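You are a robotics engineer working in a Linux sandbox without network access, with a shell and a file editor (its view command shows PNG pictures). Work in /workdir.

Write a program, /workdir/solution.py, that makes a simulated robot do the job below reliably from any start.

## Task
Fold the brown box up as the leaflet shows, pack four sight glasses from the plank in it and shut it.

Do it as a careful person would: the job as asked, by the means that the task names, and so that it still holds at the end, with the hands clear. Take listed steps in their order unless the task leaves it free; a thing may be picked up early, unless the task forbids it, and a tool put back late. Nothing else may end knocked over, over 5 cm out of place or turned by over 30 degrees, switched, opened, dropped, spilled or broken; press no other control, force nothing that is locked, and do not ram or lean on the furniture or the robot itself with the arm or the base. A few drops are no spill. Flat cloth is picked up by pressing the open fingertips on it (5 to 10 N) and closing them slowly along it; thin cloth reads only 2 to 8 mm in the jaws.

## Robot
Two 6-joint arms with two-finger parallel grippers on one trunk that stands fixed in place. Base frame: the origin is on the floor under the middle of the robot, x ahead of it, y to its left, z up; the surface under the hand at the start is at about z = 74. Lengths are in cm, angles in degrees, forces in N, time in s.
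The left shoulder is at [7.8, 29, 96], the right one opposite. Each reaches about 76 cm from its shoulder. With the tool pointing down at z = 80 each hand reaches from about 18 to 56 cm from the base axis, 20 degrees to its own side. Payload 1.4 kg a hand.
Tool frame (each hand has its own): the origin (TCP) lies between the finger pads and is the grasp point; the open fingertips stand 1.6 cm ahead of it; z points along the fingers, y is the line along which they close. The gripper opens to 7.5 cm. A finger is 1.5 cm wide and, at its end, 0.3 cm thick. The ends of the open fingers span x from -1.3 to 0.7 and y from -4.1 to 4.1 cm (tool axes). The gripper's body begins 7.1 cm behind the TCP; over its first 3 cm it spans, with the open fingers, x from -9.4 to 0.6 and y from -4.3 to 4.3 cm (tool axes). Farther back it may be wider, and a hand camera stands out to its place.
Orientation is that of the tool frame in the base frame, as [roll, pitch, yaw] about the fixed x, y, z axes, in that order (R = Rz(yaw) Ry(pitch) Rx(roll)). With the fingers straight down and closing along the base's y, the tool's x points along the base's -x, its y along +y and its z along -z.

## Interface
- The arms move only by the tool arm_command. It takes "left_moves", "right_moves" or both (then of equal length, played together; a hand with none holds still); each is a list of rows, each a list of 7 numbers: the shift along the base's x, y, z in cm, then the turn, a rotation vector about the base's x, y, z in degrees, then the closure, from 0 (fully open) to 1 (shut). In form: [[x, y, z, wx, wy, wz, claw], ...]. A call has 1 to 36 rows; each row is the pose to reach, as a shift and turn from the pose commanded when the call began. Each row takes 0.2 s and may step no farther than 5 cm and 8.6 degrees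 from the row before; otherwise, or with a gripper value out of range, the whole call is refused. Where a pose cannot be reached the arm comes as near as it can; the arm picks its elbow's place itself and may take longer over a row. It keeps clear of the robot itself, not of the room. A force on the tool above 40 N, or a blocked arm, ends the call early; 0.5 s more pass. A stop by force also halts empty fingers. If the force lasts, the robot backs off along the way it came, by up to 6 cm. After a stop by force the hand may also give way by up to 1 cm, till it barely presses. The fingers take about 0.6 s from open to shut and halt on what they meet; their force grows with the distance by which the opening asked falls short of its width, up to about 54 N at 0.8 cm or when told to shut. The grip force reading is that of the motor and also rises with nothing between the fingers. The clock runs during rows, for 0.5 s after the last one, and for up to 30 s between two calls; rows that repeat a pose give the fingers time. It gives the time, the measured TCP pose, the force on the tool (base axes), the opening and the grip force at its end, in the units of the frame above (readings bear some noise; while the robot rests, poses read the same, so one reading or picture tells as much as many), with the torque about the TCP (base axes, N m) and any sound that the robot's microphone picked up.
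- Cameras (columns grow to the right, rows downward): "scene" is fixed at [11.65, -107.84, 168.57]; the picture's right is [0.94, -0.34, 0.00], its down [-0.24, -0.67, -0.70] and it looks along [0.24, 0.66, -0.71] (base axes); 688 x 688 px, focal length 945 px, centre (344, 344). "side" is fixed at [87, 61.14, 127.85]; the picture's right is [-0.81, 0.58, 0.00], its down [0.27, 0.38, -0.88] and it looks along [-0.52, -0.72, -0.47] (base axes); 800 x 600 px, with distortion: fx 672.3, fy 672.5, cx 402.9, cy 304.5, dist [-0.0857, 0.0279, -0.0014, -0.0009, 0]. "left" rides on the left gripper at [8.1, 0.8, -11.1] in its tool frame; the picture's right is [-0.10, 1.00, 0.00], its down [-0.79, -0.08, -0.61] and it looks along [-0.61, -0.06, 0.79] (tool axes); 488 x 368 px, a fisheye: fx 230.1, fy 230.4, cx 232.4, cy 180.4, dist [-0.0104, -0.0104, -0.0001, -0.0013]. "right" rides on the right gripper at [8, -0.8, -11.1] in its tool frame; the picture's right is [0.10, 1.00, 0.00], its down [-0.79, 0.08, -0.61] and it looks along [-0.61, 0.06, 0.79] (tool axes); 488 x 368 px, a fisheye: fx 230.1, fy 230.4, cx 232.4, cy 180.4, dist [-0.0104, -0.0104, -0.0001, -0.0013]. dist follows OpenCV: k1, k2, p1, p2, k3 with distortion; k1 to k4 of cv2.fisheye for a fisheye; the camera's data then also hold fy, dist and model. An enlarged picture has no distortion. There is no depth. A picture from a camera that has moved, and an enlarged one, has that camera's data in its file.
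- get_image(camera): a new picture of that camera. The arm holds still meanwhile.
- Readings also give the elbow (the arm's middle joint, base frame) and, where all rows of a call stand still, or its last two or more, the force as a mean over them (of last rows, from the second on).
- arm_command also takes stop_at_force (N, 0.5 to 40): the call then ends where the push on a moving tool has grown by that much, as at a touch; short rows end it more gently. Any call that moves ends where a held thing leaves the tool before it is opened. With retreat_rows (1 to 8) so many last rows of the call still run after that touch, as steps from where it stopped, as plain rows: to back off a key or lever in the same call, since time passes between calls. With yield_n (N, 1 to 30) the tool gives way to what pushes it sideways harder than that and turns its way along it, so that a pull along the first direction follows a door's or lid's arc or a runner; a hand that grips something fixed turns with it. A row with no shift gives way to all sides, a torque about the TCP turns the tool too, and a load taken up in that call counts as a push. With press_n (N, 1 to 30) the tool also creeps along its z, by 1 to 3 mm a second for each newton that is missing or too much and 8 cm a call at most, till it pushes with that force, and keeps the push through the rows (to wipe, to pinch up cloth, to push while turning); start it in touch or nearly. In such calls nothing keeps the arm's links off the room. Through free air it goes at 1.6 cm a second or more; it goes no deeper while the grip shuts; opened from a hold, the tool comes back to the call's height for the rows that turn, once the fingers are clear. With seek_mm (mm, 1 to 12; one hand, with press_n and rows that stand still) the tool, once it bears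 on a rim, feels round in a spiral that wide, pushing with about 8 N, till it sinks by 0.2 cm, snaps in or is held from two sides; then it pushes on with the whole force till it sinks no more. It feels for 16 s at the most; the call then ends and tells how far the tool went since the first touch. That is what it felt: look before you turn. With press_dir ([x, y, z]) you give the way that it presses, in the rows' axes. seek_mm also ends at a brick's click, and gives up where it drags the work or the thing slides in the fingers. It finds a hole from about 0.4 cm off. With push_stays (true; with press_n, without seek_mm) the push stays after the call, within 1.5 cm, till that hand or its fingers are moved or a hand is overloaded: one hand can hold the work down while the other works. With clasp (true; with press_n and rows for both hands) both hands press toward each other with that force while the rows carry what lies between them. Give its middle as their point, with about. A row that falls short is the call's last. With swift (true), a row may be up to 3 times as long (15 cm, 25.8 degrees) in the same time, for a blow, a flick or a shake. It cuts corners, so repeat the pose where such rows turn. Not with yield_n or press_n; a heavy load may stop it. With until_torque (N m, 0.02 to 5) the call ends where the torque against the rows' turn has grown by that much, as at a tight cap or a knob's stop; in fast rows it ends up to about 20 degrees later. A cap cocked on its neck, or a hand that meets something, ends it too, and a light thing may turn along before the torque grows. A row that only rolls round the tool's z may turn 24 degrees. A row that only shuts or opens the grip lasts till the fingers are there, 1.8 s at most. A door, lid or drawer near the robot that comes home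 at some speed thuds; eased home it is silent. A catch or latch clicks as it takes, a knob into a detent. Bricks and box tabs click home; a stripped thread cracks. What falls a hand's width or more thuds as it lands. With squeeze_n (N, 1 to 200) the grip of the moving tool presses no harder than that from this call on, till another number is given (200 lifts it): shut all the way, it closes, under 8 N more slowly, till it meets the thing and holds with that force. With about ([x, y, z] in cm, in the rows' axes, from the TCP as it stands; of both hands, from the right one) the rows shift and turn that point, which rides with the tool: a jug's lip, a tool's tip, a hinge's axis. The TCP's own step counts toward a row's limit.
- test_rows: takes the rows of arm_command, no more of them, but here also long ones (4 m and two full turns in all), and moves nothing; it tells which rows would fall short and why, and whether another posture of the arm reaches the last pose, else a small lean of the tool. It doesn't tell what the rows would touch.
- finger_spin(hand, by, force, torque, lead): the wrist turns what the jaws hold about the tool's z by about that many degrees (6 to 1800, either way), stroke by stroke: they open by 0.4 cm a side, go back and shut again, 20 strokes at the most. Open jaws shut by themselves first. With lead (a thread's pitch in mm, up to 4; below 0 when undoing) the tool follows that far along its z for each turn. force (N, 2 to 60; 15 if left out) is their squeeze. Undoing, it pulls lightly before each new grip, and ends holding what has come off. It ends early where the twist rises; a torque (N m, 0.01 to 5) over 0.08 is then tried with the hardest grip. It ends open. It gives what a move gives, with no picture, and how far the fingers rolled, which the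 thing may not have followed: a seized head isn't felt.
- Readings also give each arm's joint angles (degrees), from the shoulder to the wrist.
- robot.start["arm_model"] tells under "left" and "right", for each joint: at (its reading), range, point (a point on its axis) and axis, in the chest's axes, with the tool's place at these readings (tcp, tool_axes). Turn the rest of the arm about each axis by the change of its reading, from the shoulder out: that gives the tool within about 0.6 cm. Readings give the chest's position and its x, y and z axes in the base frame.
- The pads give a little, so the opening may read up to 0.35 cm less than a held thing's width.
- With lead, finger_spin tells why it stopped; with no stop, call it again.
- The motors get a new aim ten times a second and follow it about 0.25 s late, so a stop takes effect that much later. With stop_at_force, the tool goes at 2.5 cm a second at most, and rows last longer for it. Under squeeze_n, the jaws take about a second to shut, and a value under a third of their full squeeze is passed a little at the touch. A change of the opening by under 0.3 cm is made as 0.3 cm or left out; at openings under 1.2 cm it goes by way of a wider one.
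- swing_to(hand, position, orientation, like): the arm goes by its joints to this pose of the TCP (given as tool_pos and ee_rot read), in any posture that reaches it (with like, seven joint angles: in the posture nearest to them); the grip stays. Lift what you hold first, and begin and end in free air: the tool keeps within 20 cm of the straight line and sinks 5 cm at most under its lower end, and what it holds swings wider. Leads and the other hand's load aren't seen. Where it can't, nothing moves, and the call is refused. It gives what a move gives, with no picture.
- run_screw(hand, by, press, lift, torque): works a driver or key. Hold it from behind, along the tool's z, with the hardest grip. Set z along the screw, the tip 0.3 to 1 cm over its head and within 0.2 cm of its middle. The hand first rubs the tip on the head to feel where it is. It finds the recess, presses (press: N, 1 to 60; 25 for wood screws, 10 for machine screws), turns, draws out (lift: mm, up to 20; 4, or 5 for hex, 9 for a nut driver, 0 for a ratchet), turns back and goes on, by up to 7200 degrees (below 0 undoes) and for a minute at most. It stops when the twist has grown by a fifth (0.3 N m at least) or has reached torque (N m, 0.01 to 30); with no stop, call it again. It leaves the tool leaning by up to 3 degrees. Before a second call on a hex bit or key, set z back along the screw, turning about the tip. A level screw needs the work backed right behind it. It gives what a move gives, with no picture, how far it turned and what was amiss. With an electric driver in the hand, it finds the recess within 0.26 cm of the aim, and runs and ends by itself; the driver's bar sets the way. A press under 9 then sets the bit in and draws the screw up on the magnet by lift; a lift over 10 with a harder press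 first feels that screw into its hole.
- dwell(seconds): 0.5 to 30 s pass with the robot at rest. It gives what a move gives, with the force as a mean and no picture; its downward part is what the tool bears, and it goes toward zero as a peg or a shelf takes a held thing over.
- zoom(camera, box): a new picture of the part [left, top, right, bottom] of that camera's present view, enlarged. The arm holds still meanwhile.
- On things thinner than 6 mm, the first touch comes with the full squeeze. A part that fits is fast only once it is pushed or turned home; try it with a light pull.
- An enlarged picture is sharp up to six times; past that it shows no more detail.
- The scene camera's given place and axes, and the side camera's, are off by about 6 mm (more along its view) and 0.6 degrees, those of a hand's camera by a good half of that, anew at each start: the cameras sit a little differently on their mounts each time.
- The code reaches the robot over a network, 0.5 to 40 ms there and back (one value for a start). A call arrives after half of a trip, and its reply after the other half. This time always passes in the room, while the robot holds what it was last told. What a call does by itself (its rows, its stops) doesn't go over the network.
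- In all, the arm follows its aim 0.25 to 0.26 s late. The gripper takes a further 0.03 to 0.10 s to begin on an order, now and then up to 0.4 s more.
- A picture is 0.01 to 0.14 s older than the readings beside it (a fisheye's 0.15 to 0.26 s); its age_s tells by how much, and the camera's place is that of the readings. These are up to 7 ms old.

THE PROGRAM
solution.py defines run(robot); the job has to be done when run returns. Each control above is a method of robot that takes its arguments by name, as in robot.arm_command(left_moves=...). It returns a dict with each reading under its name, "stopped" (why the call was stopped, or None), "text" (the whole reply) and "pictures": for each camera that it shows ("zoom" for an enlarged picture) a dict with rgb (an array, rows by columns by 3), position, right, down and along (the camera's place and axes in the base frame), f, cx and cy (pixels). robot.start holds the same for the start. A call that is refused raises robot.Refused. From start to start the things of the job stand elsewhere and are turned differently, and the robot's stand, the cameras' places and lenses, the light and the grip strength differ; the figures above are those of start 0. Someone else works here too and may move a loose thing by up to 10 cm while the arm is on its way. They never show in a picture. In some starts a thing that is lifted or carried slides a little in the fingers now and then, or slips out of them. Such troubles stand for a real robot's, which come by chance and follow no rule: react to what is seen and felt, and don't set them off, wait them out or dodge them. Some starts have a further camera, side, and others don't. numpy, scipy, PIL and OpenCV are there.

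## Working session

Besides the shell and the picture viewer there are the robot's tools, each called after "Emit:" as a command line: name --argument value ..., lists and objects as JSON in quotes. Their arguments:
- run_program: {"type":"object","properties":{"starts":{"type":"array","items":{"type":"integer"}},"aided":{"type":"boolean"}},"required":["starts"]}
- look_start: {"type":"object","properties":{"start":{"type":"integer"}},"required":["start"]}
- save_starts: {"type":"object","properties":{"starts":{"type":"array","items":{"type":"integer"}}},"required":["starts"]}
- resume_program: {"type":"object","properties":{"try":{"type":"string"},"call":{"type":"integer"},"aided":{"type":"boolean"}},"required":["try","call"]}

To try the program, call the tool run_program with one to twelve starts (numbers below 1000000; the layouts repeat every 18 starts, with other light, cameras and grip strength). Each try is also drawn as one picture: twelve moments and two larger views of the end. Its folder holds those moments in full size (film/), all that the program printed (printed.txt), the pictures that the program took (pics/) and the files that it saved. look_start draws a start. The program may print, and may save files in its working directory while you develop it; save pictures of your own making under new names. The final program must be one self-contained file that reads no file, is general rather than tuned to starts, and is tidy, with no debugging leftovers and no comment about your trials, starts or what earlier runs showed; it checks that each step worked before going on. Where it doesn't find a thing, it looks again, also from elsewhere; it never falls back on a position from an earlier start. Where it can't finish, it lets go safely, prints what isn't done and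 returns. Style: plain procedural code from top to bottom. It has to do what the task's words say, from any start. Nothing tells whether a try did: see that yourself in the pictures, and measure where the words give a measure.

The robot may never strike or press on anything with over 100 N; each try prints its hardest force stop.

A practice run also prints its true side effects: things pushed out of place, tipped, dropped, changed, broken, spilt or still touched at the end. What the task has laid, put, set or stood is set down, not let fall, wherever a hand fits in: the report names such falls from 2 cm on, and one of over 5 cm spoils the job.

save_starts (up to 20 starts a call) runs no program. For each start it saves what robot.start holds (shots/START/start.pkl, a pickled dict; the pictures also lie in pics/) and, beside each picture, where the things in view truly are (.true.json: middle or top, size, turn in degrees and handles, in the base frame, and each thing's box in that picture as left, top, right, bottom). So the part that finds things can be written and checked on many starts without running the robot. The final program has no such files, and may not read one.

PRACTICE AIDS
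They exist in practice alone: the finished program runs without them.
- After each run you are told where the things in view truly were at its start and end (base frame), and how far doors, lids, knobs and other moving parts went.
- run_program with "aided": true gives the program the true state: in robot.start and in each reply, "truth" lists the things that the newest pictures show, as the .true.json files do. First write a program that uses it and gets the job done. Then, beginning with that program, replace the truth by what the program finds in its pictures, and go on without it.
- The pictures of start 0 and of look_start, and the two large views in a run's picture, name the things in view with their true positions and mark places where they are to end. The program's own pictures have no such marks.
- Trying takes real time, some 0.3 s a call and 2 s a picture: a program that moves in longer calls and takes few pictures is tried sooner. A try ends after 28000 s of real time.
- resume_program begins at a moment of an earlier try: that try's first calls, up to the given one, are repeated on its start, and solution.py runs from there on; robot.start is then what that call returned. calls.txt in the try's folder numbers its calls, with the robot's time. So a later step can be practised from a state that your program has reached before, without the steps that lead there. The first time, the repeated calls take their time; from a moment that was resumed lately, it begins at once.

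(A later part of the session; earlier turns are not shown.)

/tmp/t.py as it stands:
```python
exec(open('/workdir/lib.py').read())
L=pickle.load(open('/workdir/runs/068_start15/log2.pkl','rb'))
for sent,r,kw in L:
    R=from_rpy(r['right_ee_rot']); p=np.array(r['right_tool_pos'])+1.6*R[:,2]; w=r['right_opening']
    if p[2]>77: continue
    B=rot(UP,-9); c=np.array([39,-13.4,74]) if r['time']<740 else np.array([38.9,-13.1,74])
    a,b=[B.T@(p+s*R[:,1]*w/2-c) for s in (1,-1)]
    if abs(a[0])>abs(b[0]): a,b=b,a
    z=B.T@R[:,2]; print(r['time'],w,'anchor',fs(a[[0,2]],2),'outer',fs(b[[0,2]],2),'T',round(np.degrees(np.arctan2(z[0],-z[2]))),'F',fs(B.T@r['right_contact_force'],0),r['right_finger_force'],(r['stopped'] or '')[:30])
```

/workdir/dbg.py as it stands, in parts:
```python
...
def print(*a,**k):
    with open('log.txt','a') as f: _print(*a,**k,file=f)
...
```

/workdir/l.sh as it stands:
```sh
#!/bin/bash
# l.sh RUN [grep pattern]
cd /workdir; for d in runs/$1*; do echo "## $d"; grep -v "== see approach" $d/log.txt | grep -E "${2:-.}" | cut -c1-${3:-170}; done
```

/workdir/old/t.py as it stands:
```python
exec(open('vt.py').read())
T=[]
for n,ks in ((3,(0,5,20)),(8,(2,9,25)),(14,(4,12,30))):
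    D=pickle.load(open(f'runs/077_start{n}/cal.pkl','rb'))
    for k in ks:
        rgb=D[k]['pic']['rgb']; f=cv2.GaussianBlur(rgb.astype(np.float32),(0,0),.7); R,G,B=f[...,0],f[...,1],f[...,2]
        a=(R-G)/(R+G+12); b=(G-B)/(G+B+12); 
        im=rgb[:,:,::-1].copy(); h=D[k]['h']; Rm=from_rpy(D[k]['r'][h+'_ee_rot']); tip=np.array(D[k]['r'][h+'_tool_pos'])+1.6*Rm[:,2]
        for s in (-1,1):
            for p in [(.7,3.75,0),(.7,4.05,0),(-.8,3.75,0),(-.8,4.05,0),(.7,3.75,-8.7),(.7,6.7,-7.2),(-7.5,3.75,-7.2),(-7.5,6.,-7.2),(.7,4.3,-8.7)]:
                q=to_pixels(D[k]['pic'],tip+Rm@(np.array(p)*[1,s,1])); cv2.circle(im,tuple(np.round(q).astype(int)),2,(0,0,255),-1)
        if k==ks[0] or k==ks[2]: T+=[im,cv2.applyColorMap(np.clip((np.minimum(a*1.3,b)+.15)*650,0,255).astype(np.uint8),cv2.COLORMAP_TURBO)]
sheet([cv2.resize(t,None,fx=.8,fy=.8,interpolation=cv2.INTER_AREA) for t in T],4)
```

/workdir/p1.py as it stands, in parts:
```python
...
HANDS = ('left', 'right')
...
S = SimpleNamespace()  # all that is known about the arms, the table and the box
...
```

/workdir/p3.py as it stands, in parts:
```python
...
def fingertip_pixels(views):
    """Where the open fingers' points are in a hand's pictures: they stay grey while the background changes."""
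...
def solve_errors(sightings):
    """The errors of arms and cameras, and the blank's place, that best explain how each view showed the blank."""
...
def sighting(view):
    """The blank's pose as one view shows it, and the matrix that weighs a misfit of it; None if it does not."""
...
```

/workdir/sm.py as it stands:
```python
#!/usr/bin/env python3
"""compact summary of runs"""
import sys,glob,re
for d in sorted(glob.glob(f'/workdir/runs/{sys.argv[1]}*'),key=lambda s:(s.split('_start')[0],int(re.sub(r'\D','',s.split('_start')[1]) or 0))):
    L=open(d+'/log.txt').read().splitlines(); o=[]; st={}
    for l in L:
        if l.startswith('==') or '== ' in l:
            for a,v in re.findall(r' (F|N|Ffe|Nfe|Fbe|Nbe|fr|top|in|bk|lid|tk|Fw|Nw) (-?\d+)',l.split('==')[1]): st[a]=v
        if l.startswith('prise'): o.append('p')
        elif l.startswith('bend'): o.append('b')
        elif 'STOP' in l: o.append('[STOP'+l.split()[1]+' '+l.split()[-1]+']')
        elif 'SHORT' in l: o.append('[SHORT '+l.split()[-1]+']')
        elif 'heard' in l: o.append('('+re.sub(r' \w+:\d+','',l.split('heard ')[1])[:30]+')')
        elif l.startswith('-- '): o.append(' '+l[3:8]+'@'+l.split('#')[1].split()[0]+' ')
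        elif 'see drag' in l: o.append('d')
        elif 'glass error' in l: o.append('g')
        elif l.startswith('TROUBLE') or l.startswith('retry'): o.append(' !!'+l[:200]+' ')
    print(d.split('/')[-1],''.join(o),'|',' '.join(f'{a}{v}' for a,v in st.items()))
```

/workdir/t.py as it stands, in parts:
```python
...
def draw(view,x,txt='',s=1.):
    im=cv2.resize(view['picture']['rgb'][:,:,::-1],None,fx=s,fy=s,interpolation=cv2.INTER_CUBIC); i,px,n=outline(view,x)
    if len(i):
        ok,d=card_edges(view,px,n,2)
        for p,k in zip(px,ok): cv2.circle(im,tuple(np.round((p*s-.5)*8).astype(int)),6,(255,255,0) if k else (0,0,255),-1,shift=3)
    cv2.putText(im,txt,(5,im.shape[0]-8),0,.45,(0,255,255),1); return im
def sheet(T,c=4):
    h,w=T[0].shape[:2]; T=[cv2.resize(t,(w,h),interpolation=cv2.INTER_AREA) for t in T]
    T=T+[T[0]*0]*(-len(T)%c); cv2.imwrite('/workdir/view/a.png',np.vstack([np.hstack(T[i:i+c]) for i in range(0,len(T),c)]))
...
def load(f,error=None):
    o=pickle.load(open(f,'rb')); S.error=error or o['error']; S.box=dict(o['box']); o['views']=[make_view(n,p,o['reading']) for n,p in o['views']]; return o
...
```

Emit:
run_program --starts '[0,1,3,4,5,6,7,8,9]' --aided true

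```text
start 0: the program ran to its end; ended at 758 s after 646 calls; force stops 1, the hardest at 40 N; side effects: sg box is still touched; sg box right side is still touched; picture: runs/098_start0/film.png
truly, at the start (base frame, cm): brown box middle [38.5, -18.0, 74.1], turned 163.0 degrees; sight glass middle [34.0, 21.6, 75.8], turned 170.0 degrees; brown box inside top [38.5, -18.2, 74.3], turned 163.0 degrees; sight glass middle [34.0, 13.6, 75.8], turned 130.0 degrees; sight glass middle [33.9, 29.6, 75.8], turned -150.0 degrees; sight glass middle [34.0, 5.6, 75.8], turned 90.0 degrees; brown box right side middle [28.7, -14.9, 74.1], turned to 0.0 degrees (shut 90.0, open 0.0); brown box right front ear middle [32.0, -4.4, 74.1], turned to -0.0 degrees (shut 90.0, open 0.0); plank middle [34.0, 17.6, 74.4], turned 0.0 degrees; brown box front wall middle [41.8, -7.7, 74.1], turned to -0.0 degrees (shut 90.0, open 0.0); brown box wall top middle [42.5, -5.3, 74.1], turned to -0.0 degrees (shut 90.0, open 0.0); brown box inner wall middle [43.3, -3.0, 74.1], turned to 0.0 degrees (shut 90.0, open 0.0); brown box right back ear middle [25.5, -25.2, 74.1], turned to 0.0 degrees (shut 90.0, open 0.0); brown box back wall middle [35.3, -28.3, 74.1], turned to -0.0 degrees (shut 90.0, open 0.0); brown box left side middle [48.4, -21.1, 74.1], turned to 0.0 degrees (shut 90.0, open 0.0); brown box left front ear middle [51.7, -10.6, 74.1], turned to -0.0 degrees (shut 90.0, open 0.0)
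truly, at the end (base frame, cm): brown box middle [37.4, -14.2, 74.2], turned 173.0 degrees; sight glass middle [34.0, 21.6, 75.8], turned 170.0 degrees; brown box inside top [37.4, -14.3, 74.3], turned 173.0 degrees; sight glass middle [34.0, 13.6, 75.8], turned 130.0 degrees; sight glass middle [33.9, 29.6, 75.8], turned -150.0 degrees; sight glass middle [34.0, 5.6, 75.8], turned 90.0 degrees; brown box right front ear middle [33.0, -5.2, 76.3], turned to 89.5 degrees (shut 90.0, open 0.0); brown box front wall middle [38.5, -5.5, 76.3], turned to 89.3 degrees (shut 90.0, open 0.0); brown box inner wall middle [38.4, -6.2, 76.3], turned to 89.5 degrees (shut 90.0, open 0.0); brown box wall top middle [38.4, -5.9, 78.5], turned to 89.5 degrees (shut 90.0, open 0.0); brown box right side middle [29.3, -13.2, 76.3], turned to 89.0 degrees (shut 90.0, open 0.0); brown box left side middle [45.5, -15.1, 76.3], turned to 89.3 degrees (shut 90.0, open 0.0); brown box right back ear middle [30.7, -21.9, 76.3], turned to 86.3 degrees (shut 90.0, open 0.0); brown box back wall middle [36.1, -24.9, 74.2], turned to 0.8 degrees (shut 90.0, open 0.0); brown box left back ear middle [42.1, -23.4, 76.3], turned to 82.2 degrees (shut 90.0, open 0.0); plank middle [34.0, 17.6, 74.4], turned 0.0 degrees
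truly, parts that move: brown box right side turns from 90 (shut) to 0 (open) degrees: 0 at the start, 0 to 142 on the way, 89 at the end; brown box right front ear turns from 90 (shut) to 0 (open) degrees: -0 at the start, -16.9 to 165.2 on the way, 89.5 at the end; brown box front wall turns from 90 (shut) to 0 (open) degrees: -0 at the start, -0 to 91.1 on the way, 89.3 at the end; brown box wall top turns from 90 (shut) to 0 (open) degrees: -0 at the start, -0.1 to 98.4 on the way, 89.5 at the end; brown box inner wall turns from 90 (shut) to 0 (open) degrees: 0 at the start, 0 to 110.6 on the way, 89.5 at the end; brown box right back ear turns from 90 (shut) to 0 (open) degrees: 0 at the start, -17.5 to 166.2 on the way, 86.3 at the end; brown box back wall turns from 90 (shut) to 0 (open) degrees: -0 at the start, -3.8 to 15.1 on the way, 0.8 at the end; brown box left side turns from 90 (shut) to 0 (open) degrees: 0 at the start, 0 to 139.1 on the way, 89.3 at the end
TROUBLE an arm could not get where it was sent

start 1: the program ran to its end; ended at 248 s after 127 calls; force stops 0; side effects: none; picture: runs/098_start1/film.png
truly, at the start (base frame, cm): brown box middle [41.3, -15.8, 74.1], turned -160.0 degrees; sight glass middle [47.3, 10.3, 75.8], turned 78.0 degrees; brown box inside top [41.4, -16.0, 74.3], turned -160.0 degrees; sight glass middle [31.3, 10.9, 75.8], turned -2.0 degrees; sight glass middle [55.3, 10.1, 75.8], turned 118.0 degrees; sight glass middle [39.3, 10.6, 75.8], turned 38.0 degrees; brown box right front ear middle [27.9, -9.0, 74.1], turned to -0.0 degrees (shut 90.0, open 0.0); brown box right side middle [31.6, -19.4, 74.1], turned to 0.0 degrees (shut 90.0, open 0.0); brown box front wall middle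 [37.6, -5.7, 74.1], turned to -0.0 degrees (shut 90.0, open 0.0); brown box wall top middle [36.8, -3.3, 74.1], turned to -0.0 degrees (shut 90.0, open 0.0); brown box inner wall middle [35.9, -1.0, 74.1], turned to 0.0 degrees (shut 90.0, open 0.0); brown box right back ear middle [35.3, -29.5, 74.1], turned to 0.0 degrees (shut 90.0, open 0.0); brown box left front ear middle [47.2, -2.0, 74.1], turned to -0.0 degrees (shut 90.0, open 0.0); brown box back wall middle [45.0, -26.0, 74.1], turned to -0.0 degrees (shut 90.0, open 0.0); brown box left side middle [51.0, -12.3, 74.1], turned to 0.0 degrees (shut 90.0, open 0.0); plank middle [43.3, 10.5, 74.4], turned -92.0 degrees
truly, at the end (base frame, cm): brown box middle [41.3, -15.8, 74.1], turned -160.0 degrees; sight glass middle [47.3, 10.3, 75.8], turned 78.0 degrees; brown box inside top [41.4, -16.0, 74.3], turned -160.0 degrees; sight glass middle [31.3, 10.9, 75.8], turned -2.0 degrees; sight glass middle [55.3, 10.1, 75.8], turned 118.0 degrees; sight glass middle [39.3, 10.6, 75.8], turned 38.0 degrees; brown box wall top middle [36.8, -3.3, 74.1], turned to -0.0 degrees (shut 90.0, open 0.0); brown box front wall middle [37.6, -5.7, 74.1], turned to -0.0 degrees (shut 90.0, open 0.0); brown box inner wall middle [35.9, -1.0, 74.1], turned to 0.0 degrees (shut 90.0, open 0.0); brown box right front ear middle [27.9, -9.0, 74.1], turned to -0.0 degrees (shut 90.0, open 0.0); brown box left front ear middle [47.2, -2.0, 74.1], turned to -0.0 degrees (shut 90.0, open 0.0); brown box right side middle [31.6, -19.4, 74.1], turned to 0.0 degrees (shut 90.0, open 0.0); plank middle [43.3, 10.5, 74.4], turned -92.0 degrees; brown box left side middle [51.0, -12.3, 74.1], turned to 0.0 degrees (shut 90.0, open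 0.0); brown box back wall middle [45.0, -26.0, 74.1], turned to -0.0 degrees (shut 90.0, open 0.0); brown box right lid wing middle [39.9, -39.2, 74.1], turned to 0.0 degrees (shut 90.0, open 0.0)
truly, parts that move: brown box right front ear turns from 90 (shut) to 0 (open) degrees: -0 at the start, -0 to -0 on the way, -0 at the end; brown box right side turns from 90 (shut) to 0 (open) degrees: 0 at the start, 0 to 0 on the way, 0 at the end; brown box front wall turns from 90 (shut) to 0 (open) degrees: -0 at the start, -0 to -0 on the way, -0 at the end; brown box wall top turns from 90 (shut) to 0 (open) degrees: -0 at the start, -0 to -0 on the way, -0 at the end; brown box inner wall turns from 90 (shut) to 0 (open) degrees: 0 at the start, 0 to 0 on the way, 0 at the end; brown box right back ear turns from 90 (shut) to 0 (open) degrees: 0 at the start, 0 to 0 on the way, 0 at the end; brown box left front ear turns from 90 (shut) to 0 (open) degrees: -0 at the start, -0 to -0 on the way, -0 at the end; brown box back wall turns from 90 (shut) to 0 (open) degrees: -0 at the start, -0 to -0 on the way, -0 at the end
TROUBLE the arms cannot be calibrated on the flat box

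start 3: the program ran to its end; ended at 775 s after 646 calls; force stops 1, the hardest at 40 N; side effects: none; picture: runs/098_start3/film.png
truly, at the start (base frame, cm): brown box middle [39.5, -18.9, 74.1], turned 171.0 degrees; sight glass middle [50.7, 9.3, 75.8], turned 118.0 degrees; brown box inside top [39.5, -19.0, 74.3], turned 171.0 degrees; sight glass middle [34.7, 9.8, 75.8], turned 38.0 degrees; sight glass middle [26.7, 10.0, 75.8], turned -2.0 degrees; sight glass middle [42.7, 9.6, 75.8], turned 78.0 degrees; plank middle [38.7, 9.7, 74.4], turned -92.0 degrees; brown box right front ear middle [31.2, -6.3, 74.1], turned to -0.0 degrees (shut 90.0, open 0.0); brown box right side middle [29.4, -17.2, 74.1], turned to 0.0 degrees (shut 90.0, open 0.0); brown box front wall middle [41.3, -8.2, 74.1], turned to -0.0 degrees (shut 90.0, open 0.0); brown box wall top middle [41.7, -5.7, 74.1], turned to -0.0 degrees (shut 90.0, open 0.0); brown box inner wall middle [42.1, -3.3, 74.1], turned to 0.0 degrees (shut 90.0, open 0.0); duster middle [59.8, 21.9, 76.0], its own corners [[48.0, 22.4, 74.1], [60.1, 27.8, 74.1], [71.0, 13.9, 76.5], [67.8, 23.3, 75.8]], 21% lying open; brown box right back ear middle [27.6, -27.8, 74.1], turned to 0.0 degrees (shut 90.0, open 0.0); brown box back wall middle [37.8, -29.5, 74.1], turned to -0.0 degrees (shut 90.0, open 0.0); brown box left front ear middle [51.5, -9.7, 74.1], turned to -0.0 degrees (shut 90.0, open 0.0)
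truly, at the end (base frame, cm): brown box middle [37.1, -12.8, 74.2], turned 175.0 degrees; sight glass middle [50.7, 9.3, 75.8], turned 118.0 degrees; brown box inside top [37.1, -12.9, 74.3], turned 175.0 degrees; sight glass middle [34.7, 9.8, 75.8], turned 38.0 degrees; sight glass middle [26.7, 10.0, 75.8], turned -2.0 degrees; sight glass middle [42.7, 9.6, 75.8], turned 78.0 degrees; brown box right front ear middle [31.3, -3.8, 77.3], turned to 87.9 degrees (shut 90.0, open 0.0); brown box inner wall middle [38.1, -2.4, 74.7], turned to 44.4 degrees (shut 90.0, open 0.0); brown box right side middle [28.1, -11.9, 76.1], turned to 64.2 degrees (shut 90.0, open 0.0); brown box front wall middle [38.1, -2.0, 74.2], turned to -0.0 degrees (shut 90.0, open 0.0); brown box wall top middle [38.3, -0.1, 74.4], turned to 135.0 degrees (shut 90.0, open 0.0); brown box left front ear middle [43.6, -5.3, 76.7], turned to 97.5 degrees (shut 90.0, open 0.0); brown box left side middle [45.6, -13.5, 76.3], turned to 81.2 degrees (shut 90.0, open 0.0); brown box right back ear middle [29.5, -20.7, 77.1], turned to 82.7 degrees (shut 90.0, open 0.0); plank middle [38.7, 9.7, 74.4], turned -92.0 degrees; brown box left back ear middle [42.4, -21.9, 76.6], turned to 81.9 degrees (shut 90.0, open 0.0)
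truly, parts that move: brown box right front ear turns from 90 (shut) to 0 (open) degrees: -0 at the start, -1.3 to 158.7 on the way, 87.9 at the end; brown box right side turns from 90 (shut) to 0 (open) degrees: 0 at the start, 0 to 135.4 on the way, 64.2 at the end; brown box front wall turns from 90 (shut) to 0 (open) degrees: -0 at the start, -0.2 to 6.7 on the way, -0 at the end; brown box wall top turns from 90 (shut) to 0 (open) degrees: -0 at the start, -0.1 to 157.7 on the way, 135 at the end; brown box inner wall turns from 90 (shut) to 0 (open) degrees: 0 at the start, 0 to 52.8 on the way, 44.4 at the end; brown box right back ear turns from 90 (shut) to 0 (open) degrees: 0 at the start, -0.5 to 165.1 on the way, 82.7 at the end; brown box back wall turns from 90 (shut) to 0 (open) degrees: -0 at the start, -4.3 to 16.2 on the way, 1.5 at the end; brown box left front ear turns from 90 (shut) to 0 (open) degrees: -0 at the start, -14.6 to 104.8 on the way, 97.5 at the end
TROUBLE the tabs of the inner wall have not clicked home

start 4: the program ran to its end; ended at 1301 s after 1027 calls; force stops 0; side effects: none; picture: runs/098_start4/film.png
truly, at the start (base frame, cm): brown box middle [43.4, -29.4, 74.1], turned -161.0 degrees; sight glass middle [48.7, -0.7, 75.8], turned 79.0 degrees; brown box inside top [43.4, -29.6, 74.3], turned -161.0 degrees; sight glass middle [32.7, -0.4, 75.8], turned -1.0 degrees; sight glass middle [40.7, -0.6, 75.8], turned 39.0 degrees; sight glass middle [56.7, -0.9, 75.8], turned 119.0 degrees; brown box right side middle [33.6, -32.8, 74.1], turned to 0.0 degrees (shut 90.0, open 0.0); brown box right front ear middle [30.0, -22.4, 74.1], turned to -0.0 degrees (shut 90.0, open 0.0); brown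 box right back ear middle [37.2, -42.9, 74.1], turned to 0.0 degrees (shut 90.0, open 0.0); brown box front wall middle [39.8, -19.2, 74.1], turned to -0.0 degrees (shut 90.0, open 0.0); brown box back wall middle [46.9, -39.6, 74.1], turned to -0.0 degrees (shut 90.0, open 0.0); brown box wall top middle [39.0, -16.8, 74.1], turned to -0.0 degrees (shut 90.0, open 0.0); brown box inner wall middle [38.2, -14.5, 74.1], turned to 0.0 degrees (shut 90.0, open 0.0); brown box left side middle [53.1, -26.0, 74.1], turned to 0.0 degrees (shut 90.0, open 0.0); brown box right lid wing middle [41.6, -52.7, 74.1], turned to 0.0 degrees (shut 90.0, open 0.0); brown box left front ear middle [49.4, -15.6, 74.1], turned to -0.0 degrees (shut 90.0, open 0.0)
truly, at the end (base frame, cm): brown box middle [37.4, -15.9, 74.1], turned 174.0 degrees; brown box inside top [37.4, -16.0, 74.3], turned 174.0 degrees; brown box back wall middle [36.6, -24.6, 76.3], turned to 87.3 degrees (shut 90.0, open 0.0); brown box wall top middle [38.3, -7.6, 78.5], turned to 79.6 degrees (shut 90.0, open 0.0); brown box lid middle [37.4, -16.6, 78.1], turned to 95.0 degrees (shut 90.0, open 0.0); brown box right lid wing middle [29.9, -15.6, 76.5], turned to 97.1 degrees (shut 90.0, open 0.0); plank middle [44.7, -0.6, 74.4], turned -91.0 degrees; brown box right side middle [29.3, -15.1, 76.3], turned to 89.6 degrees (shut 90.0, open 0.0); brown box front wall middle [38.3, -7.2, 76.3], turned to 89.5 degrees (shut 90.0, open 0.0); brown box inner wall middle [38.2, -7.9, 76.5], turned to 100.8 degrees (shut 90.0, open 0.0); brown box lid flap middle [38.2, -8.3, 76.1], turned to 82.8 degrees (shut 90.0, open 0.0); brown box left lid wing middle [44.9, -17.1, 76.5], turned to 93.9 degrees (shut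 90.0, open 0.0); brown box left side middle [45.6, -16.7, 76.3], turned to 89.6 degrees (shut 90.0, open 0.0); duster middle [64.8, 11.9, 76.0], its own corners [[53.0, 12.4, 74.1], [65.1, 17.8, 74.1], [76.0, 3.9, 76.5], [72.8, 13.3, 75.8]], 21% lying open; white plug middle [54.6, -61.5, 74.6], turned -90.0 degrees
truly, parts that move: brown box right side turns from 90 (shut) to 0 (open) degrees: 0 at the start, 0 to 137.6 on the way, 89.6 at the end; brown box right front ear turns from 90 (shut) to 0 (open) degrees: -0 at the start, -2.4 to 152.7 on the way, 89.5 at the end; brown box right back ear turns from 90 (shut) to 0 (open) degrees: 0 at the start, -3.2 to 155.3 on the way, 89.6 at the end; brown box front wall turns from 90 (shut) to 0 (open) degrees: -0 at the start, -0.1 to 91.1 on the way, 89.5 at the end; brown box back wall turns from 90 (shut) to 0 (open) degrees: -0 at the start, -2.6 to 90.6 on the way, 87.3 at the end; brown box wall top turns from 90 (shut) to 0 (open) degrees: -0 at the start, -0.1 to 89 on the way, 79.6 at the end; brown box inner wall turns from 90 (shut) to 0 (open) degrees: 0 at the start, 0 to 111.6 on the way, 100.8 at the end; brown box left side turns from 90 (shut) to 0 (open) degrees: 0 at the start, 0 to 135.8 on the way, 89.6 at the end

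start 5: the program ran to its end; ended at 753 s after 727 calls; force stops 1, the hardest at 40 N; side effects: none; picture: runs/098_start5/film.png
truly, at the start (base frame, cm): brown box middle [34.1, -11.3, 74.1], turned 148.0 degrees; sight glass middle [38.9, 15.9, 75.8], turned 80.0 degrees; brown box inside top [34.1, -11.4, 74.3], turned 148.0 degrees; sight glass middle [22.9, 15.8, 75.8], turned 0.0 degrees; sight glass middle [30.9, 15.9, 75.8], turned 40.0 degrees; sight glass middle [46.9, 16.0, 75.8], turned 120.0 degrees; brown box right side middle [25.4, -5.9, 74.1], turned to 0.0 degrees (shut 90.0, open 0.0); brown box front wall middle [39.8, -2.1, 74.1], turned to -0.0 degrees (shut 90.0, open 0.0); plank middle [34.9, 15.9, 74.4], turned -90.0 degrees; brown box right front ear middle [31.1, 3.5, 74.1], turned to -0.0 degrees (shut 90.0, open 0.0); brown box wall top middle [41.1, 0.0, 74.1], turned to -0.0 degrees (shut 90.0, open 0.0); brown box back wall middle [28.5, -20.5, 74.1], turned to -0.0 degrees (shut 90.0, open 0.0); brown box left side middle [42.9, -16.7, 74.1], turned to 0.0 degrees (shut 90.0, open 0.0); brown box inner wall middle [42.4, 2.1, 74.1], turned to 0.0 degrees (shut 90.0, open 0.0); brown box right back ear middle [19.7, -15.1, 74.1], turned to 0.0 degrees (shut 90.0, open 0.0); brown box left front ear middle [48.7, -7.3, 74.1], turned to -0.0 degrees (shut 90.0, open 0.0)
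truly, at the end (base frame, cm): brown box middle [41.2, -16.8, 74.1], turned 153.0 degrees; sight glass middle [38.9, 15.9, 75.8], turned 80.0 degrees; brown box inside top [41.1, -16.9, 74.3], turned 153.0 degrees; sight glass middle [22.9, 15.8, 75.8], turned 0.0 degrees; sight glass middle [30.9, 15.9, 75.8], turned 40.0 degrees; sight glass middle [46.9, 16.0, 75.8], turned 120.0 degrees; brown box left side middle [50.4, -21.5, 74.2], turned to 0.1 degrees (shut 90.0, open 0.0); brown box left back ear middle [45.4, -31.0, 74.2], turned to 0.9 degrees (shut 90.0, open 0.0); brown box back wall middle [36.2, -26.4, 74.2], turned to 0.1 degrees (shut 90.0, open 0.0); brown box left front ear middle [55.4, -11.7, 74.2], turned to 0.7 degrees (shut 90.0, open 0.0); brown box front wall middle [46.2, -7.1, 74.2], turned to 0.4 degrees (shut 90.0, open 0.0); brown box right side middle [33.7, -12.9, 76.3], turned to 81.3 degrees (shut 90.0, open 0.0); brown box wall top middle [47.3, -4.9, 74.2], turned to -0.1 degrees (shut 90.0, open 0.0); brown box right back ear middle [28.7, -22.4, 76.3], turned to -1.0 degrees (shut 90.0, open 0.0); white plug middle [44.6, -41.5, 74.6], turned -90.0 degrees; brown box left lid wing middle [39.7, -40.1, 74.2], turned to 0.2 degrees (shut 90.0, open 0.0)
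truly, parts that move: brown box right side turns from 90 (shut) to 0 (open) degrees: 0 at the start, 0 to 138.7 on the way, 81.3 at the end; brown box front wall turns from 90 (shut) to 0 (open) degrees: -0 at the start, -0 to 0.8 on the way, 0.4 at the end; brown box right front ear turns from 90 (shut) to 0 (open) degrees: -0 at the start, -9.1 to 0.2 on the way, 0.2 at the end; brown box wall top turns from 90 (shut) to 0 (open) degrees: -0 at the start, -0.1 to -0 on the way, -0.1 at the end; brown box back wall turns from 90 (shut) to 0 (open) degrees: -0 at the start, -0.1 to 6 on the way, 0.1 at the end; brown box left side turns from 90 (shut) to 0 (open) degrees: 0 at the start, 0 to 0.6 on the way, 0.1 at the end; brown box inner wall turns from 90 (shut) to 0 (open) degrees: 0 at the start, -0.1 to 0 on the way, -0.1 at the end; brown box right back ear turns from 90 (shut) to 0 (open) degrees: 0 at the start, -10.1 to 26.3 on the way, -1 at the end
TROUBLE the far side wall does not stand

start 6: the program ran to its end; ended at 1144 s after 894 calls; force stops 0; side effects: none; picture: runs/098_start6/film.png
truly, at the start (base frame, cm): brown box middle [45.3, -13.4, 74.1], turned -148.0 degrees; sight glass middle [47.6, 14.6, 75.8], turned 76.0 degrees; brown box inside top [45.4, -13.5, 74.3], turned -148.0 degrees; sight glass middle [39.6, 15.2, 75.8], turned 36.0 degrees; sight glass middle [55.6, 14.0, 75.8], turned 116.0 degrees; sight glass middle [31.7, 15.8, 75.8], turned -4.0 degrees; brown box right front ear middle [30.7, -9.6, 74.1], turned to -0.0 degrees (shut 90.0, open 0.0); brown box inner wall middle [36.9, 0.0, 74.1], turned to 0.0 degrees (shut 90.0, open 0.0); brown box wall top middle [38.2, -2.1, 74.1], turned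 to -0.0 degrees (shut 90.0, open 0.0); brown box front wall middle [39.5, -4.2, 74.1], turned to -0.0 degrees (shut 90.0, open 0.0); brown box right side middle [36.6, -18.9, 74.1], turned to 0.0 degrees (shut 90.0, open 0.0); plank middle [43.6, 14.9, 74.4], turned -94.0 degrees; brown box left front ear middle [48.1, 1.5, 74.1], turned to -0.0 degrees (shut 90.0, open 0.0); brown box right back ear middle [42.4, -28.0, 74.1], turned to 0.0 degrees (shut 90.0, open 0.0); brown box left side middle [54.0, -7.9, 74.1], turned to 0.0 degrees (shut 90.0, open 0.0); brown box back wall middle [51.1, -22.5, 74.1], turned to -0.0 degrees (shut 90.0, open 0.0)
truly, at the end (base frame, cm): brown box middle [36.8, -10.6, 74.1], turned 172.0 degrees; sight glass middle [40.0, -14.8, 75.3], turned -27.0 degrees; brown box inside top [36.8, -10.8, 74.3], turned 172.0 degrees; sight glass middle [33.4, -14.1, 75.3], turned 40.0 degrees; sight glass middle [55.6, 14.0, 75.8], turned 116.0 degrees; sight glass middle [39.6, 15.2, 75.8], turned 36.0 degrees; brown box lid flap middle [32.9, -38.2, 84.1], turned to 54.7 degrees (shut 90.0, open 0.0); brown box right lid wing middle [26.6, -29.1, 80.8], turned to 96.3 degrees (shut 90.0, open 0.0); brown box lid middle [34.0, -30.5, 79.2], turned to -0.8 degrees (shut 90.0, open 0.0); brown box left lid wing middle [41.6, -31.2, 80.8], turned to 95.2 degrees (shut 90.0, open 0.0); brown box wall top middle [38.0, -2.4, 78.5], turned to 85.1 degrees (shut 90.0, open 0.0); brown box right front ear middle [32.6, -1.6, 76.3], turned to 89.5 degrees (shut 90.0, open 0.0); brown box inner wall middle [38.0, -2.7, 76.4], turned to 93.9 degrees (shut 90.0, open 0.0); brown box front wall middle [38.1, -2.0, 76.3], turned to 89.3 degrees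 (shut 90.0, open 0.0); brown box right side middle [28.7, -9.5, 76.3], turned to 89.0 degrees (shut 90.0, open 0.0); brown box right back ear middle [29.9, -18.3, 76.3], turned to 84.5 degrees (shut 90.0, open 0.0)
truly, parts that move: brown box right front ear turns from 90 (shut) to 0 (open) degrees: -0 at the start, -7.2 to 159.3 on the way, 89.5 at the end; brown box inner wall turns from 90 (shut) to 0 (open) degrees: 0 at the start, -0.1 to 111.2 on the way, 93.9 at the end; brown box wall top turns from 90 (shut) to 0 (open) degrees: -0 at the start, -0 to 98.9 on the way, 85.1 at the end; brown box front wall turns from 90 (shut) to 0 (open) degrees: -0 at the start, -0.1 to 91.3 on the way, 89.3 at the end; brown box right side turns from 90 (shut) to 0 (open) degrees: 0 at the start, 0 to 137.9 on the way, 89 at the end; brown box left front ear turns from 90 (shut) to 0 (open) degrees: -0 at the start, -5.1 to 170 on the way, 89.6 at the end; brown box right back ear turns from 90 (shut) to 0 (open) degrees: 0 at the start, -6.9 to 165 on the way, 84.5 at the end; brown box left side turns from 90 (shut) to 0 (open) degrees: 0 at the start, 0 to 138.7 on the way, 89.7 at the end
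TROUBLE the four glasses are not all in the box

start 7: the program ran to its end; ended at 718 s after 666 calls; force stops 1, the hardest at 40 N; side effects: sg box right side is still touched; picture: runs/098_start7/film.png
truly, at the start (base frame, cm): brown box middle [33.7, -23.3, 74.1], turned 150.0 degrees; sight glass middle [45.6, 5.4, 75.8], turned 116.0 degrees; brown box inside top [33.6, -23.5, 74.3], turned 150.0 degrees; sight glass middle [29.6, 6.7, 75.8], turned 36.0 degrees; sight glass middle [21.6, 7.3, 75.8], turned -4.0 degrees; sight glass middle [37.6, 6.1, 75.8], turned 76.0 degrees; plank middle [33.6, 6.4, 74.4], turned -94.0 degrees; brown box right side middle [24.7, -18.2, 74.1], turned to 0.0 degrees (shut 90.0, open 0.0); brown box right front ear middle [30.3, -8.6, 74.1], turned to -0.0 degrees (shut 90.0, open 0.0); brown box front wall middle [39.1, -13.9, 74.1], turned to -0.0 degrees (shut 90.0, open 0.0); brown box wall top middle [40.3, -11.8, 74.1], turned to -0.0 degrees (shut 90.0, open 0.0); brown box inner wall middle [41.6, -9.7, 74.1], turned to 0.0 degrees (shut 90.0, open 0.0); brown box right back ear middle [19.4, -27.5, 74.1], turned to 0.0 degrees (shut 90.0, open 0.0); brown box back wall middle [28.3, -32.7, 74.1], turned to -0.0 degrees (shut 90.0, open 0.0); duster middle [54.8, 16.9, 76.0], its own corners [[43.0, 17.4, 74.1], [55.1, 22.8, 74.1], [66.0, 8.9, 76.5], [62.8, 18.3, 75.8]], 21% lying open; brown box left side middle [42.6, -28.5, 74.1], turned to 0.0 degrees (shut 90.0, open 0.0)
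truly, at the end (base frame, cm): brown box middle [37.4, -19.1, 74.2], turned 177.0 degrees; sight glass middle [45.6, 5.4, 75.8], turned 116.0 degrees; brown box inside top [37.4, -19.2, 74.3], turned 177.0 degrees; sight glass middle [29.6, 6.7, 75.8], turned 36.0 degrees; sight glass middle [21.6, 7.3, 75.8], turned -4.0 degrees; sight glass middle [37.6, 6.1, 75.8], turned 76.0 degrees; brown box right front ear middle [29.6, -7.6, 76.3], turned to -0.8 degrees (shut 90.0, open 0.0); brown box left front ear middle [46.3, -8.5, 76.3], turned to 0.2 degrees (shut 90.0, open 0.0); brown box right side middle [29.1, -18.6, 76.3], turned to 84.6 degrees (shut 90.0, open 0.0); brown box front wall middle [38.0, -8.2, 74.2], turned to 0.2 degrees (shut 90.0, open 0.0); brown box wall top middle [38.1, -5.8, 74.2], turned to -0.1 degrees (shut 90.0, open 0.0); brown box inner wall middle [38.2, -3.3, 74.2], turned to -0.1 degrees (shut 90.0, open 0.0); brown box left side middle [45.8, -19.5, 76.3], turned to 83.6 degrees (shut 90.0, open 0.0); brown box right back ear middle [28.8, -29.4, 76.3], turned to 7.4 degrees (shut 90.0, open 0.0); plank middle [33.6, 6.4, 74.4], turned -94.0 degrees; brown box back wall middle [36.8, -29.9, 74.2], turned to -0.0 degrees (shut 90.0, open 0.0)
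truly, parts that move: brown box right side turns from 90 (shut) to 0 (open) degrees: 0 at the start, 0 to 135.6 on the way, 84.6 at the end; brown box right front ear turns from 90 (shut) to 0 (open) degrees: -0 at the start, -1.5 to -0 on the way, -0.8 at the end; brown box front wall turns from 90 (shut) to 0 (open) degrees: -0 at the start, -0 to 1 on the way, 0.2 at the end; brown box wall top turns from 90 (shut) to 0 (open) degrees: -0 at the start, -0.1 to -0 on the way, -0.1 at the end; brown box inner wall turns from 90 (shut) to 0 (open) degrees: 0 at the start, -0.1 to 0 on the way, -0.1 at the end; brown box right back ear turns from 90 (shut) to 0 (open) degrees: 0 at the start, -0.8 to 37 on the way, 7.4 at the end; brown box back wall turns from 90 (shut) to 0 (open) degrees: -0 at the start, -3.7 to 7.2 on the way, -0 at the end; brown box left side turns from 90 (shut) to 0 (open) degrees: 0 at the start, 0 to 141.3 on the way, 83.6 at the end
TROUBLE an arm could not get where it was sent

start 8: the program ran to its end; ended at 1078 s after 870 calls; force stops 0; side effects: none; picture: runs/098_start8/film.png
truly, at the start (base frame, cm): brown box middle [37.8, -13.1, 74.1], turned 167.0 degrees; sight glass middle [49.0, 15.3, 75.8], turned 76.0 degrees; brown box inside top [37.8, -13.3, 74.3], turned 167.0 degrees; sight glass middle [41.0, 15.8, 75.8], turned 36.0 degrees; sight glass middle [33.0, 16.3, 75.8], turned -4.0 degrees; sight glass middle [57.0, 14.8, 75.8], turned 116.0 degrees; brown box right side middle [27.8, -10.7, 74.1], turned to 0.0 degrees (shut 90.0, open 0.0); brown box right front ear middle [30.4, 0.0, 74.1], turned to -0.0 degrees (shut 90.0, open 0.0); plank middle [45.0, 15.5, 74.4], turned -94.0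 degrees; brown box front wall middle [40.3, -2.6, 74.1], turned to -0.0 degrees (shut 90.0, open 0.0); brown box wall top middle [40.9, -0.2, 74.1], turned to -0.0 degrees (shut 90.0, open 0.0); brown box right back ear middle [25.3, -21.2, 74.1], turned to 0.0 degrees (shut 90.0, open 0.0); brown box inner wall middle [41.5, 2.2, 74.1], turned to 0.0 degrees (shut 90.0, open 0.0); brown box back wall middle [35.3, -23.7, 74.1], turned to -0.0 degrees (shut 90.0, open 0.0); brown box left side middle [47.9, -15.5, 74.1], turned to 0.0 degrees (shut 90.0, open 0.0); brown box left front ear middle [50.4, -4.8, 74.1], turned to -0.0 degrees (shut 90.0, open 0.0)
truly, at the end (base frame, cm): brown box middle [38.0, -12.1, 74.1], turned 172.0 degrees; sight glass middle [41.2, -16.0, 75.3], turned -29.0 degrees; brown box inside top [38.0, -12.3, 74.3], turned 172.0 degrees; sight glass middle [34.6, -15.3, 75.3], turned 8.0 degrees; sight glass middle [42.8, -9.6, 75.3], turned 81.0 degrees; sight glass middle [57.0, 14.8, 75.8], turned 116.0 degrees; brown box lid flap middle [34.0, -39.7, 84.1], turned to 54.3 degrees (shut 90.0, open 0.0); brown box right lid wing middle [27.7, -30.5, 80.8], turned to 96.0 degrees (shut 90.0, open 0.0); brown box lid middle [35.1, -32.0, 79.2], turned to -1.0 degrees (shut 90.0, open 0.0); brown box wall top middle [39.2, -3.8, 78.5], turned to 86.4 degrees (shut 90.0, open 0.0); brown box left lid wing middle [44.3, -33.6, 79.3], turned to 0.3 degrees (shut 90.0, open 0.0); brown box inner wall middle [39.1, -4.2, 76.4], turned to 92.6 degrees (shut 90.0, open 0.0); brown box front wall middle [39.2, -3.5, 76.3], turned to 89.3 degrees (shut 90.0, open 0.0); brown box right side middle [29.9, -10.9, 76.3], turned to 89.0 degrees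 (shut 90.0, open 0.0); brown box right back ear middle [31.1, -19.8, 76.3], turned to 83.1 degrees (shut 90.0, open 0.0); brown box back wall middle [36.5, -22.6, 75.0], turned to 24.4 degrees (shut 90.0, open 0.0)
truly, parts that move: brown box right side turns from 90 (shut) to 0 (open) degrees: 0 at the start, 0 to 135.2 on the way, 89 at the end; brown box right front ear turns from 90 (shut) to 0 (open) degrees: -0 at the start, -1.9 to 156 on the way, 89.5 at the end; brown box front wall turns from 90 (shut) to 0 (open) degrees: -0 at the start, -0.3 to 91.3 on the way, 89.3 at the end; brown box wall top turns from 90 (shut) to 0 (open) degrees: -0 at the start, -0.1 to 98.3 on the way, 86.4 at the end; brown box right back ear turns from 90 (shut) to 0 (open) degrees: 0 at the start, -1.5 to 163.6 on the way, 83.1 at the end; brown box inner wall turns from 90 (shut) to 0 (open) degrees: 0 at the start, -0.1 to 107.6 on the way, 92.6 at the end; brown box back wall turns from 90 (shut) to 0 (open) degrees: -0 at the start, -3.3 to 77.8 on the way, 24.4 at the end; brown box left side turns from 90 (shut) to 0 (open) degrees: 0 at the start, 0 to 138.1 on the way, 89.4 at the end
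TROUBLE the four glasses are not all in the box

start 9: the program ran to its end; ended at 1204 s after 956 calls; force stops 2, the hardest at 40 N; side effects: none; picture: runs/098_start9/film.png
truly, at the start (base frame, cm): brown box middle [41.7, -21.9, 74.1], turned 148.0 degrees; sight glass middle [36.9, 3.8, 75.8], turned 38.0 degrees; brown box inside top [41.6, -22.0, 74.3], turned 148.0 degrees; sight glass middle [28.9, 4.0, 75.8], turned -2.0 degrees; sight glass middle [52.8, 3.3, 75.8], turned 118.0 degrees; sight glass middle [44.8, 3.6, 75.8], turned 78.0 degrees; plank middle [40.8, 3.7, 74.4], turned -92.0 degrees; brown box right side middle [32.9, -16.4, 74.1], turned to 0.0 degrees (shut 90.0, open 0.0); brown box right back ear middle [27.3, -25.6, 74.1], turned to 0.0 degrees (shut 90.0, open 0.0); brown box right front ear middle [38.8, -7.1, 74.1], turned to -0.0 degrees (shut 90.0, open 0.0); brown box back wall middle [35.9, -31.1, 74.1], turned to -0.0 degrees (shut 90.0, open 0.0); brown box front wall middle [47.4, -12.7, 74.1], turned to -0.0 degrees (shut 90.0, open 0.0); brown box wall top middle [48.7, -10.6, 74.1], turned to 0.0 degrees (shut 90.0, open 0.0); brown box inner wall middle [50.0, -8.5, 74.1], turned to 0.0 degrees (shut 90.0, open 0.0); brown box right lid wing middle [22.4, -35.1, 74.1], turned to 0.0 degrees (shut 90.0, open 0.0); duster middle [59.8, 16.9, 76.0], its own corners [[48.0, 17.4, 74.1], [60.1, 22.8, 74.1], [71.0, 8.9, 76.5], [67.8, 18.3, 75.8]], 21% lying open
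truly, at the end (base frame, cm): brown box back wall middle [36.0, -21.0, 76.3], turned to 87.3 degrees (shut 90.0, open 0.0); plank middle [40.9, 3.7, 74.4], turned -92.0 degrees; brown box wall top middle [38.6, -4.0, 78.5], turned to 82.6 degrees (shut 90.0, open 0.0); brown box lid middle [37.2, -13.0, 78.1], turned to 95.0 degrees (shut 90.0, open 0.0); brown box front wall middle [38.6, -3.7, 76.3], turned to 89.4 degrees (shut 90.0, open 0.0); brown box right lid wing middle [29.8, -11.6, 76.5], turned to 95.7 degrees (shut 90.0, open 0.0); brown box inner wall middle [38.5, -4.4, 76.4], turned to 96.4 degrees (shut 90.0, open 0.0); brown box right side middle [29.3, -11.1, 76.3], turned to 89.5 degrees (shut 90.0, open 0.0); brown box left lid wing middle [44.7, -13.9, 76.5], turned to 95.3 degrees (shut 90.0, open 0.0); brown box left side middle [45.4, -13.5, 76.3], turned to 89.5 degrees (shut 90.0, open 0.0); duster middle [59.8, 16.9, 76.0], its own corners [[48.0, 17.4, 74.1], [60.1, 22.8, 74.1], [71.0, 8.9, 76.5], [67.8, 18.3, 75.8]], 21% lying open; white plug middle [49.6, -56.5, 74.6], turned -90.0 degrees; white plug middle [49.6, -59.5, 74.6], turned -90.0 degrees; red plug middle [49.8, -62.5, 74.6], turned -90.0 degrees; red plug middle [49.8, -65.5, 74.6], turned -90.0 degrees
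truly, parts that move: brown box right side turns from 90 (shut) to 0 (open) degrees: 0 at the start, 0 to 139.6 on the way, 89.5 at the end; brown box right back ear turns from 90 (shut) to 0 (open) degrees: 0 at the start, -12.4 to 168.7 on the way, 90.2 at the end; brown box right front ear turns from 90 (shut) to 0 (open) degrees: -0 at the start, -11 to 154.1 on the way, 89.5 at the end; brown box back wall turns from 90 (shut) to 0 (open) degrees: -0 at the start, -4.1 to 90.6 on the way, 87.3 at the end; brown box front wall turns from 90 (shut) to 0 (open) degrees: -0 at the start, -0.2 to 90.8 on the way, 89.4 at the end; brown box wall top turns from 90 (shut) to 0 (open) degrees: 0 at the start, -0.1 to 98 on the way, 82.6 at the end; brown box inner wall turns from 90 (shut) to 0 (open) degrees: 0 at the start, 0 to 107.1 on the way, 96.4 at the end; brown box right lid wing turns from 90 (shut) to 0 (open) degrees: 0 at the start, -4.2 to 172 on the way, 95.7 at the end
```

```bash
cd /workdir; ./sm.py 098
```

```text
098_start0  calib@42 dppdbdbpbbd[STOP416 bend_wall:1139]bdb raise@528  turn_@580  fold_@616 (click, click)[SHORT let_go:368] !!TROUBLE an arm could not get where it was sent ['click_tabs:1278', 'let_go:368', 'move:307', 'move_hands:296']  | N89 Nbe87 Nfe90 F90 Fbe83 Ffe90 bk1 fr91 top90 in90
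098_start1  !!TROUBLE the arms cannot be calibrated on the flat box ['calibrate:917']  | 
098_start3  calib@42 dpdpbbdb[STOP309 bend_wall:1139]dpbbbd raise@520  turn_@571  fold_@605  !!TROUBLE the tabs of the inner wall have not clicked home ['click_tabs:1280']  | N64 Nbe83 F81 Fbe83 Ffe98 Nfe88 bk1 fr-0 top135 in44
098_start4  calib@43 dpdbbbdbpbbdbdbdb raise@602  turn_@655  fold_@691 (click, click) click@725  creas@800  flatt@827  flatt@850  bend_@871 gggg pack_@972  shut_@1027  | N88 Nfe90 F91 Fbe89 Ffe90 Nbe89 bk86 fr90 top80 in101 lid95 tk83 Fw94 Nw97
098_start5  calib@42 dpdbbb[STOP276 bend_wall:1134]bbbbbbbbbbdb !!TROUBLE the far side wall does not stand ['raise_side_walls:1181', 'raise_wall:1173']  | N81 Nbe-1 Nfe0 F0
098_start6  calib@43 pddbdbbppbbdbbd raise@531  turn_@594  fold_@628 (click, click) click@656  creas@733  flatt@754  flatt@778  bend_@797 gg !!TROUBLE the four glasses are not all in the box ['pack_glasses:1530']  | N91 Nfe90 Nbe84 Fbe85 F92 Ffe90 bk24 fr91 top87 in94 Fw95 tk55 Nw96
098_start7  calib@42 dddppdb[STOP255 bend_wall:1145][STOP257 bend_wall:1145][STOP259 bend_wall:1145]bdbpb[STOP442 bend_wall:1145]bd[STOP503 bend_wall:1139]dbbd raise@631 [SHORT sweep_ear:1201] !!TROUBLE an arm could not get where it was sent ['turn_ears_in:1212', 'sweep_ear:1201', 'move:307', 'move_hands:296']  | N85 Nbe7 F84 Fbe-0 Ffe0
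098_start8  calib@43 ddppdbd[STOP259 bend_wall:1145]bbpbbb raise@489  turn_@542 [STOP574 fold_front:1248] fold_@580 (click, click) click@610 [STOP637 crease_flap:1362] creas@686  flatt@709  flatt@731  bend_@747 ggg !!TROUBLE the four glasses are not all in the box ['pack_glasses:1530']  | N88 Nbe83 F92 Fbe85 Ffe90 Nfe90 bk24 fr91 top86 in91 tk54 Nw96 Fw0
098_start9  calib@42 ppdbbpbb[STOP350 raise_wall:1170][STOP388 bend_wall:1145]bd[STOP451 bend_wall:1139]bd raise@524  turn_@578  fold_@614 (click, click) click@644  creas@727  flatt@755  flatt@779  bend_@800 gggg pack_@894  shut_@956  | N88 Nbe89 Nfe90 F91 Fbe89 Ffe90 bk86 fr90 top83 in96 Fw95 tk85 Nw96 lid95
```

```bash
cd /workdir; grep -h SHORT runs/098_start{0,7}/log.txt | cut -c1-330; tail -4 runs/098_start0/trace.txt | cut -c1-220; tail -3 runs/098_start7/trace.txt | cut -c1-220; echo; ./l.sh 098_start6 'glass|l[0-9][0-9]:|r[0-9][0-9]:' 200 | grep -v '== see' | head -12;  ./l.sh 098_start8 'glass|l[0-9][0-9]:|r[0-9][0-9]:' 200 | grep -v '== see' | sed -n '9,13p'
```

```text
   SHORT left hand out of reach, approached as far as the arm can row 2 (row 2: the arm would meet the robot's body; short by 0.3 cm and 0.0 degrees) click_tabs:1278 let_go:368
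   SHORT right hand out of reach, approached as far as the arm can row 4 (row 4: the arm would meet the other arm; short by 1.1 cm and 0.0 degrees) turn_ears_in:1212 sweep_ear:1201
643 arm_command click_tabs:1277 stand_by:795 watch:787 go:747 l 32.1 -6.6 76.8 F -1 2 3 w 0.88 g 37.3 | r 32.1 -34.7 94.0 F -2 2 -1 w 7.48 g 0.0
644 arm_command click_tabs:1277 stand_by:795 watch:787 go:747 l 32.1 -6.6 76.8 F -0 1 3 w 0.88 g 37.8 | r 29.0 -33.4 97.5 F -2 2 -0 w 7.48 g 0.1
645 arm_command click_tabs:1278 let_go:368 l 32.0 -6.1 76.8 F 2 -1 5 w 2.68 g 0.0 | r 29.0 -33.3 97.5 F -2 2 -1 w 7.48 g 0.1
646 get_image peek:1644 
664 arm_command turn_ears_in:1212 sweep_ear:1200 hover:755 trim:322 l 28.5 -12.6 77.6 F 0 0 3 w 0.22 g 52.2 | r 47.0 -8.1 82.9 F -5 -3 -1 w 3.59 g 0.1
665 arm_command turn_ears_in:1212 sweep_ear:1201 l 28.5 -12.6 77.6 F -1 0 3 w 0.22 g 51.7 | r 45.8 -8.9 80.9 F -4 -1 0 w 3.59 g 0.0
666 get_image peek:1644 

## runs/098_start6
glasses [] [[40.0, 13.9, 75.8], [32.2, 14.8, 75.8], [47.8, 13.0, 75.8], [55.5, 12.1, 75.8]]
['l22:3.8'] glass error 0.35 -0.05 0.00   glass l -9.42 25.40 1.26 |e 0.0 0.0 -0.1 |r 0 0 -0 |F -0 1 0 | 5.13 23.0
glasses [[3.8, -4.0]] [[47.8, 13.0, 75.8]]
['l12:3.9'] glass error 0.35 -0.20 0.00   glass l 6.50 26.60 1.23 |e -0.0 -0.1 -0.1 |r -0 -0 0 |F -1 1 1 | 5.16 21.2
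glasses [[3.7, -4.3], [-2.9, -4.5]] []
glasses [[3.8, -4.3], [-2.9, -4.5]] []
glasses [[3.7, -4.2], [-2.9, -4.5]] []
glasses [[3.8, -4.2], [-2.9, -4.5]] []
glasses [[3.8, -4.3], [-2.9, -4.5]] []
glasses [[3.7, -4.2], [-2.9, -4.5]] []
glasses [[3.8, -4.0], [-2.8, -4.3]] []
glasses [[-2.9, -4.1], [3.7, -3.8], [4.4, 2.7]] []
glasses [[-2.9, -4.2], [3.7, -3.8], [4.4, 2.7]] []
glasses [[-3.0, -4.2], [3.7, -3.8], [4.3, 2.7]] []
glasses [[-3.0, -4.2], [3.7, -3.8], [4.3, 2.7]] []
glasses [[-3.0, -4.2], [3.6, -3.8], [4.3, 2.7]] []
```

```bash
cd /workdir && cat > c6.py <<'E'
exec(open('/workdir/t.py').read())
run=sys.argv[1]
fl=sorted(glob.glob(f'/workdir/runs/{run}/look*.pkl'))[:int(sys.argv[2]) if len(sys.argv)>2 else 14]
views=[]
for f in fl:
    o=load(f); views+=o['views']
o=load(fl[1]); print(S.box['x'],S.box['y'],S.box['psi'],o['stale'].get('x'),o['stale'].get('y'),o['stale'].get('psi'))
sg=[sighting(v) for v in views]; print([(v['name'][0],s is not None) for v,s in zip(views,sg)])
box,err,mis=solve_errors([s for s in sg if s]); print(mis, [box[k] for k in ('x','y','psi')]); print(err)
for h in HANDS: print(fingertip_pixels([v for v in views if v['name']==h]))
sheet([draw(v,s[1] if s else S.box) for v,s in zip(views,sg)],5)
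E
python3 c6.py 098_start1
```

```text
40.7938404479389 -16.53027278648906 19.698392043947564 41.3 -15.8 20.0
[('s', True), ('r', True), ('r', True), ('r', True), ('r', True), ('r', True), ('r', True), ('l', True), ('l', True), ('l', True), ('l', True), ('l', True), ('l', True), ('s', True)]
[ 0.36  2.39  2.16  1.34  1.81  2.06  3.15  3.   11.98  2.46  3.52 30.16  2.99  1.02] [np.float64(40.357146701671574), np.float64(-16.055435022945947), np.float64(19.86747540252559)]
{'left': array([-0.41,  0.45,  1.7 ,  0.63, -1.61,  0.17,  0.47,  0.52,  0.44, -0.42,  0.17,  0.57,  0.11, -0.35, -0.13]), 'right': array([-0.78,  0.21, -0.16, -0.01,  1.63,  4.92, -0.99, -0.03,  0.06, -0.35, -0.04,  0.64,  0.02,  0.25,  0.09]), 'scene': array([ 0.  , -0.  , -0.  , -0.  , -0.  , -0.  ,  0.  , -0.  ,  0.  ,  0.12, -0.13, -0.63,  0.8 ,  0.58,  0.28])}
[[165.   155.  ]
 [291.28 146.  ]]
[[171.23 149.  ]
 [297.9  158.  ]]
```

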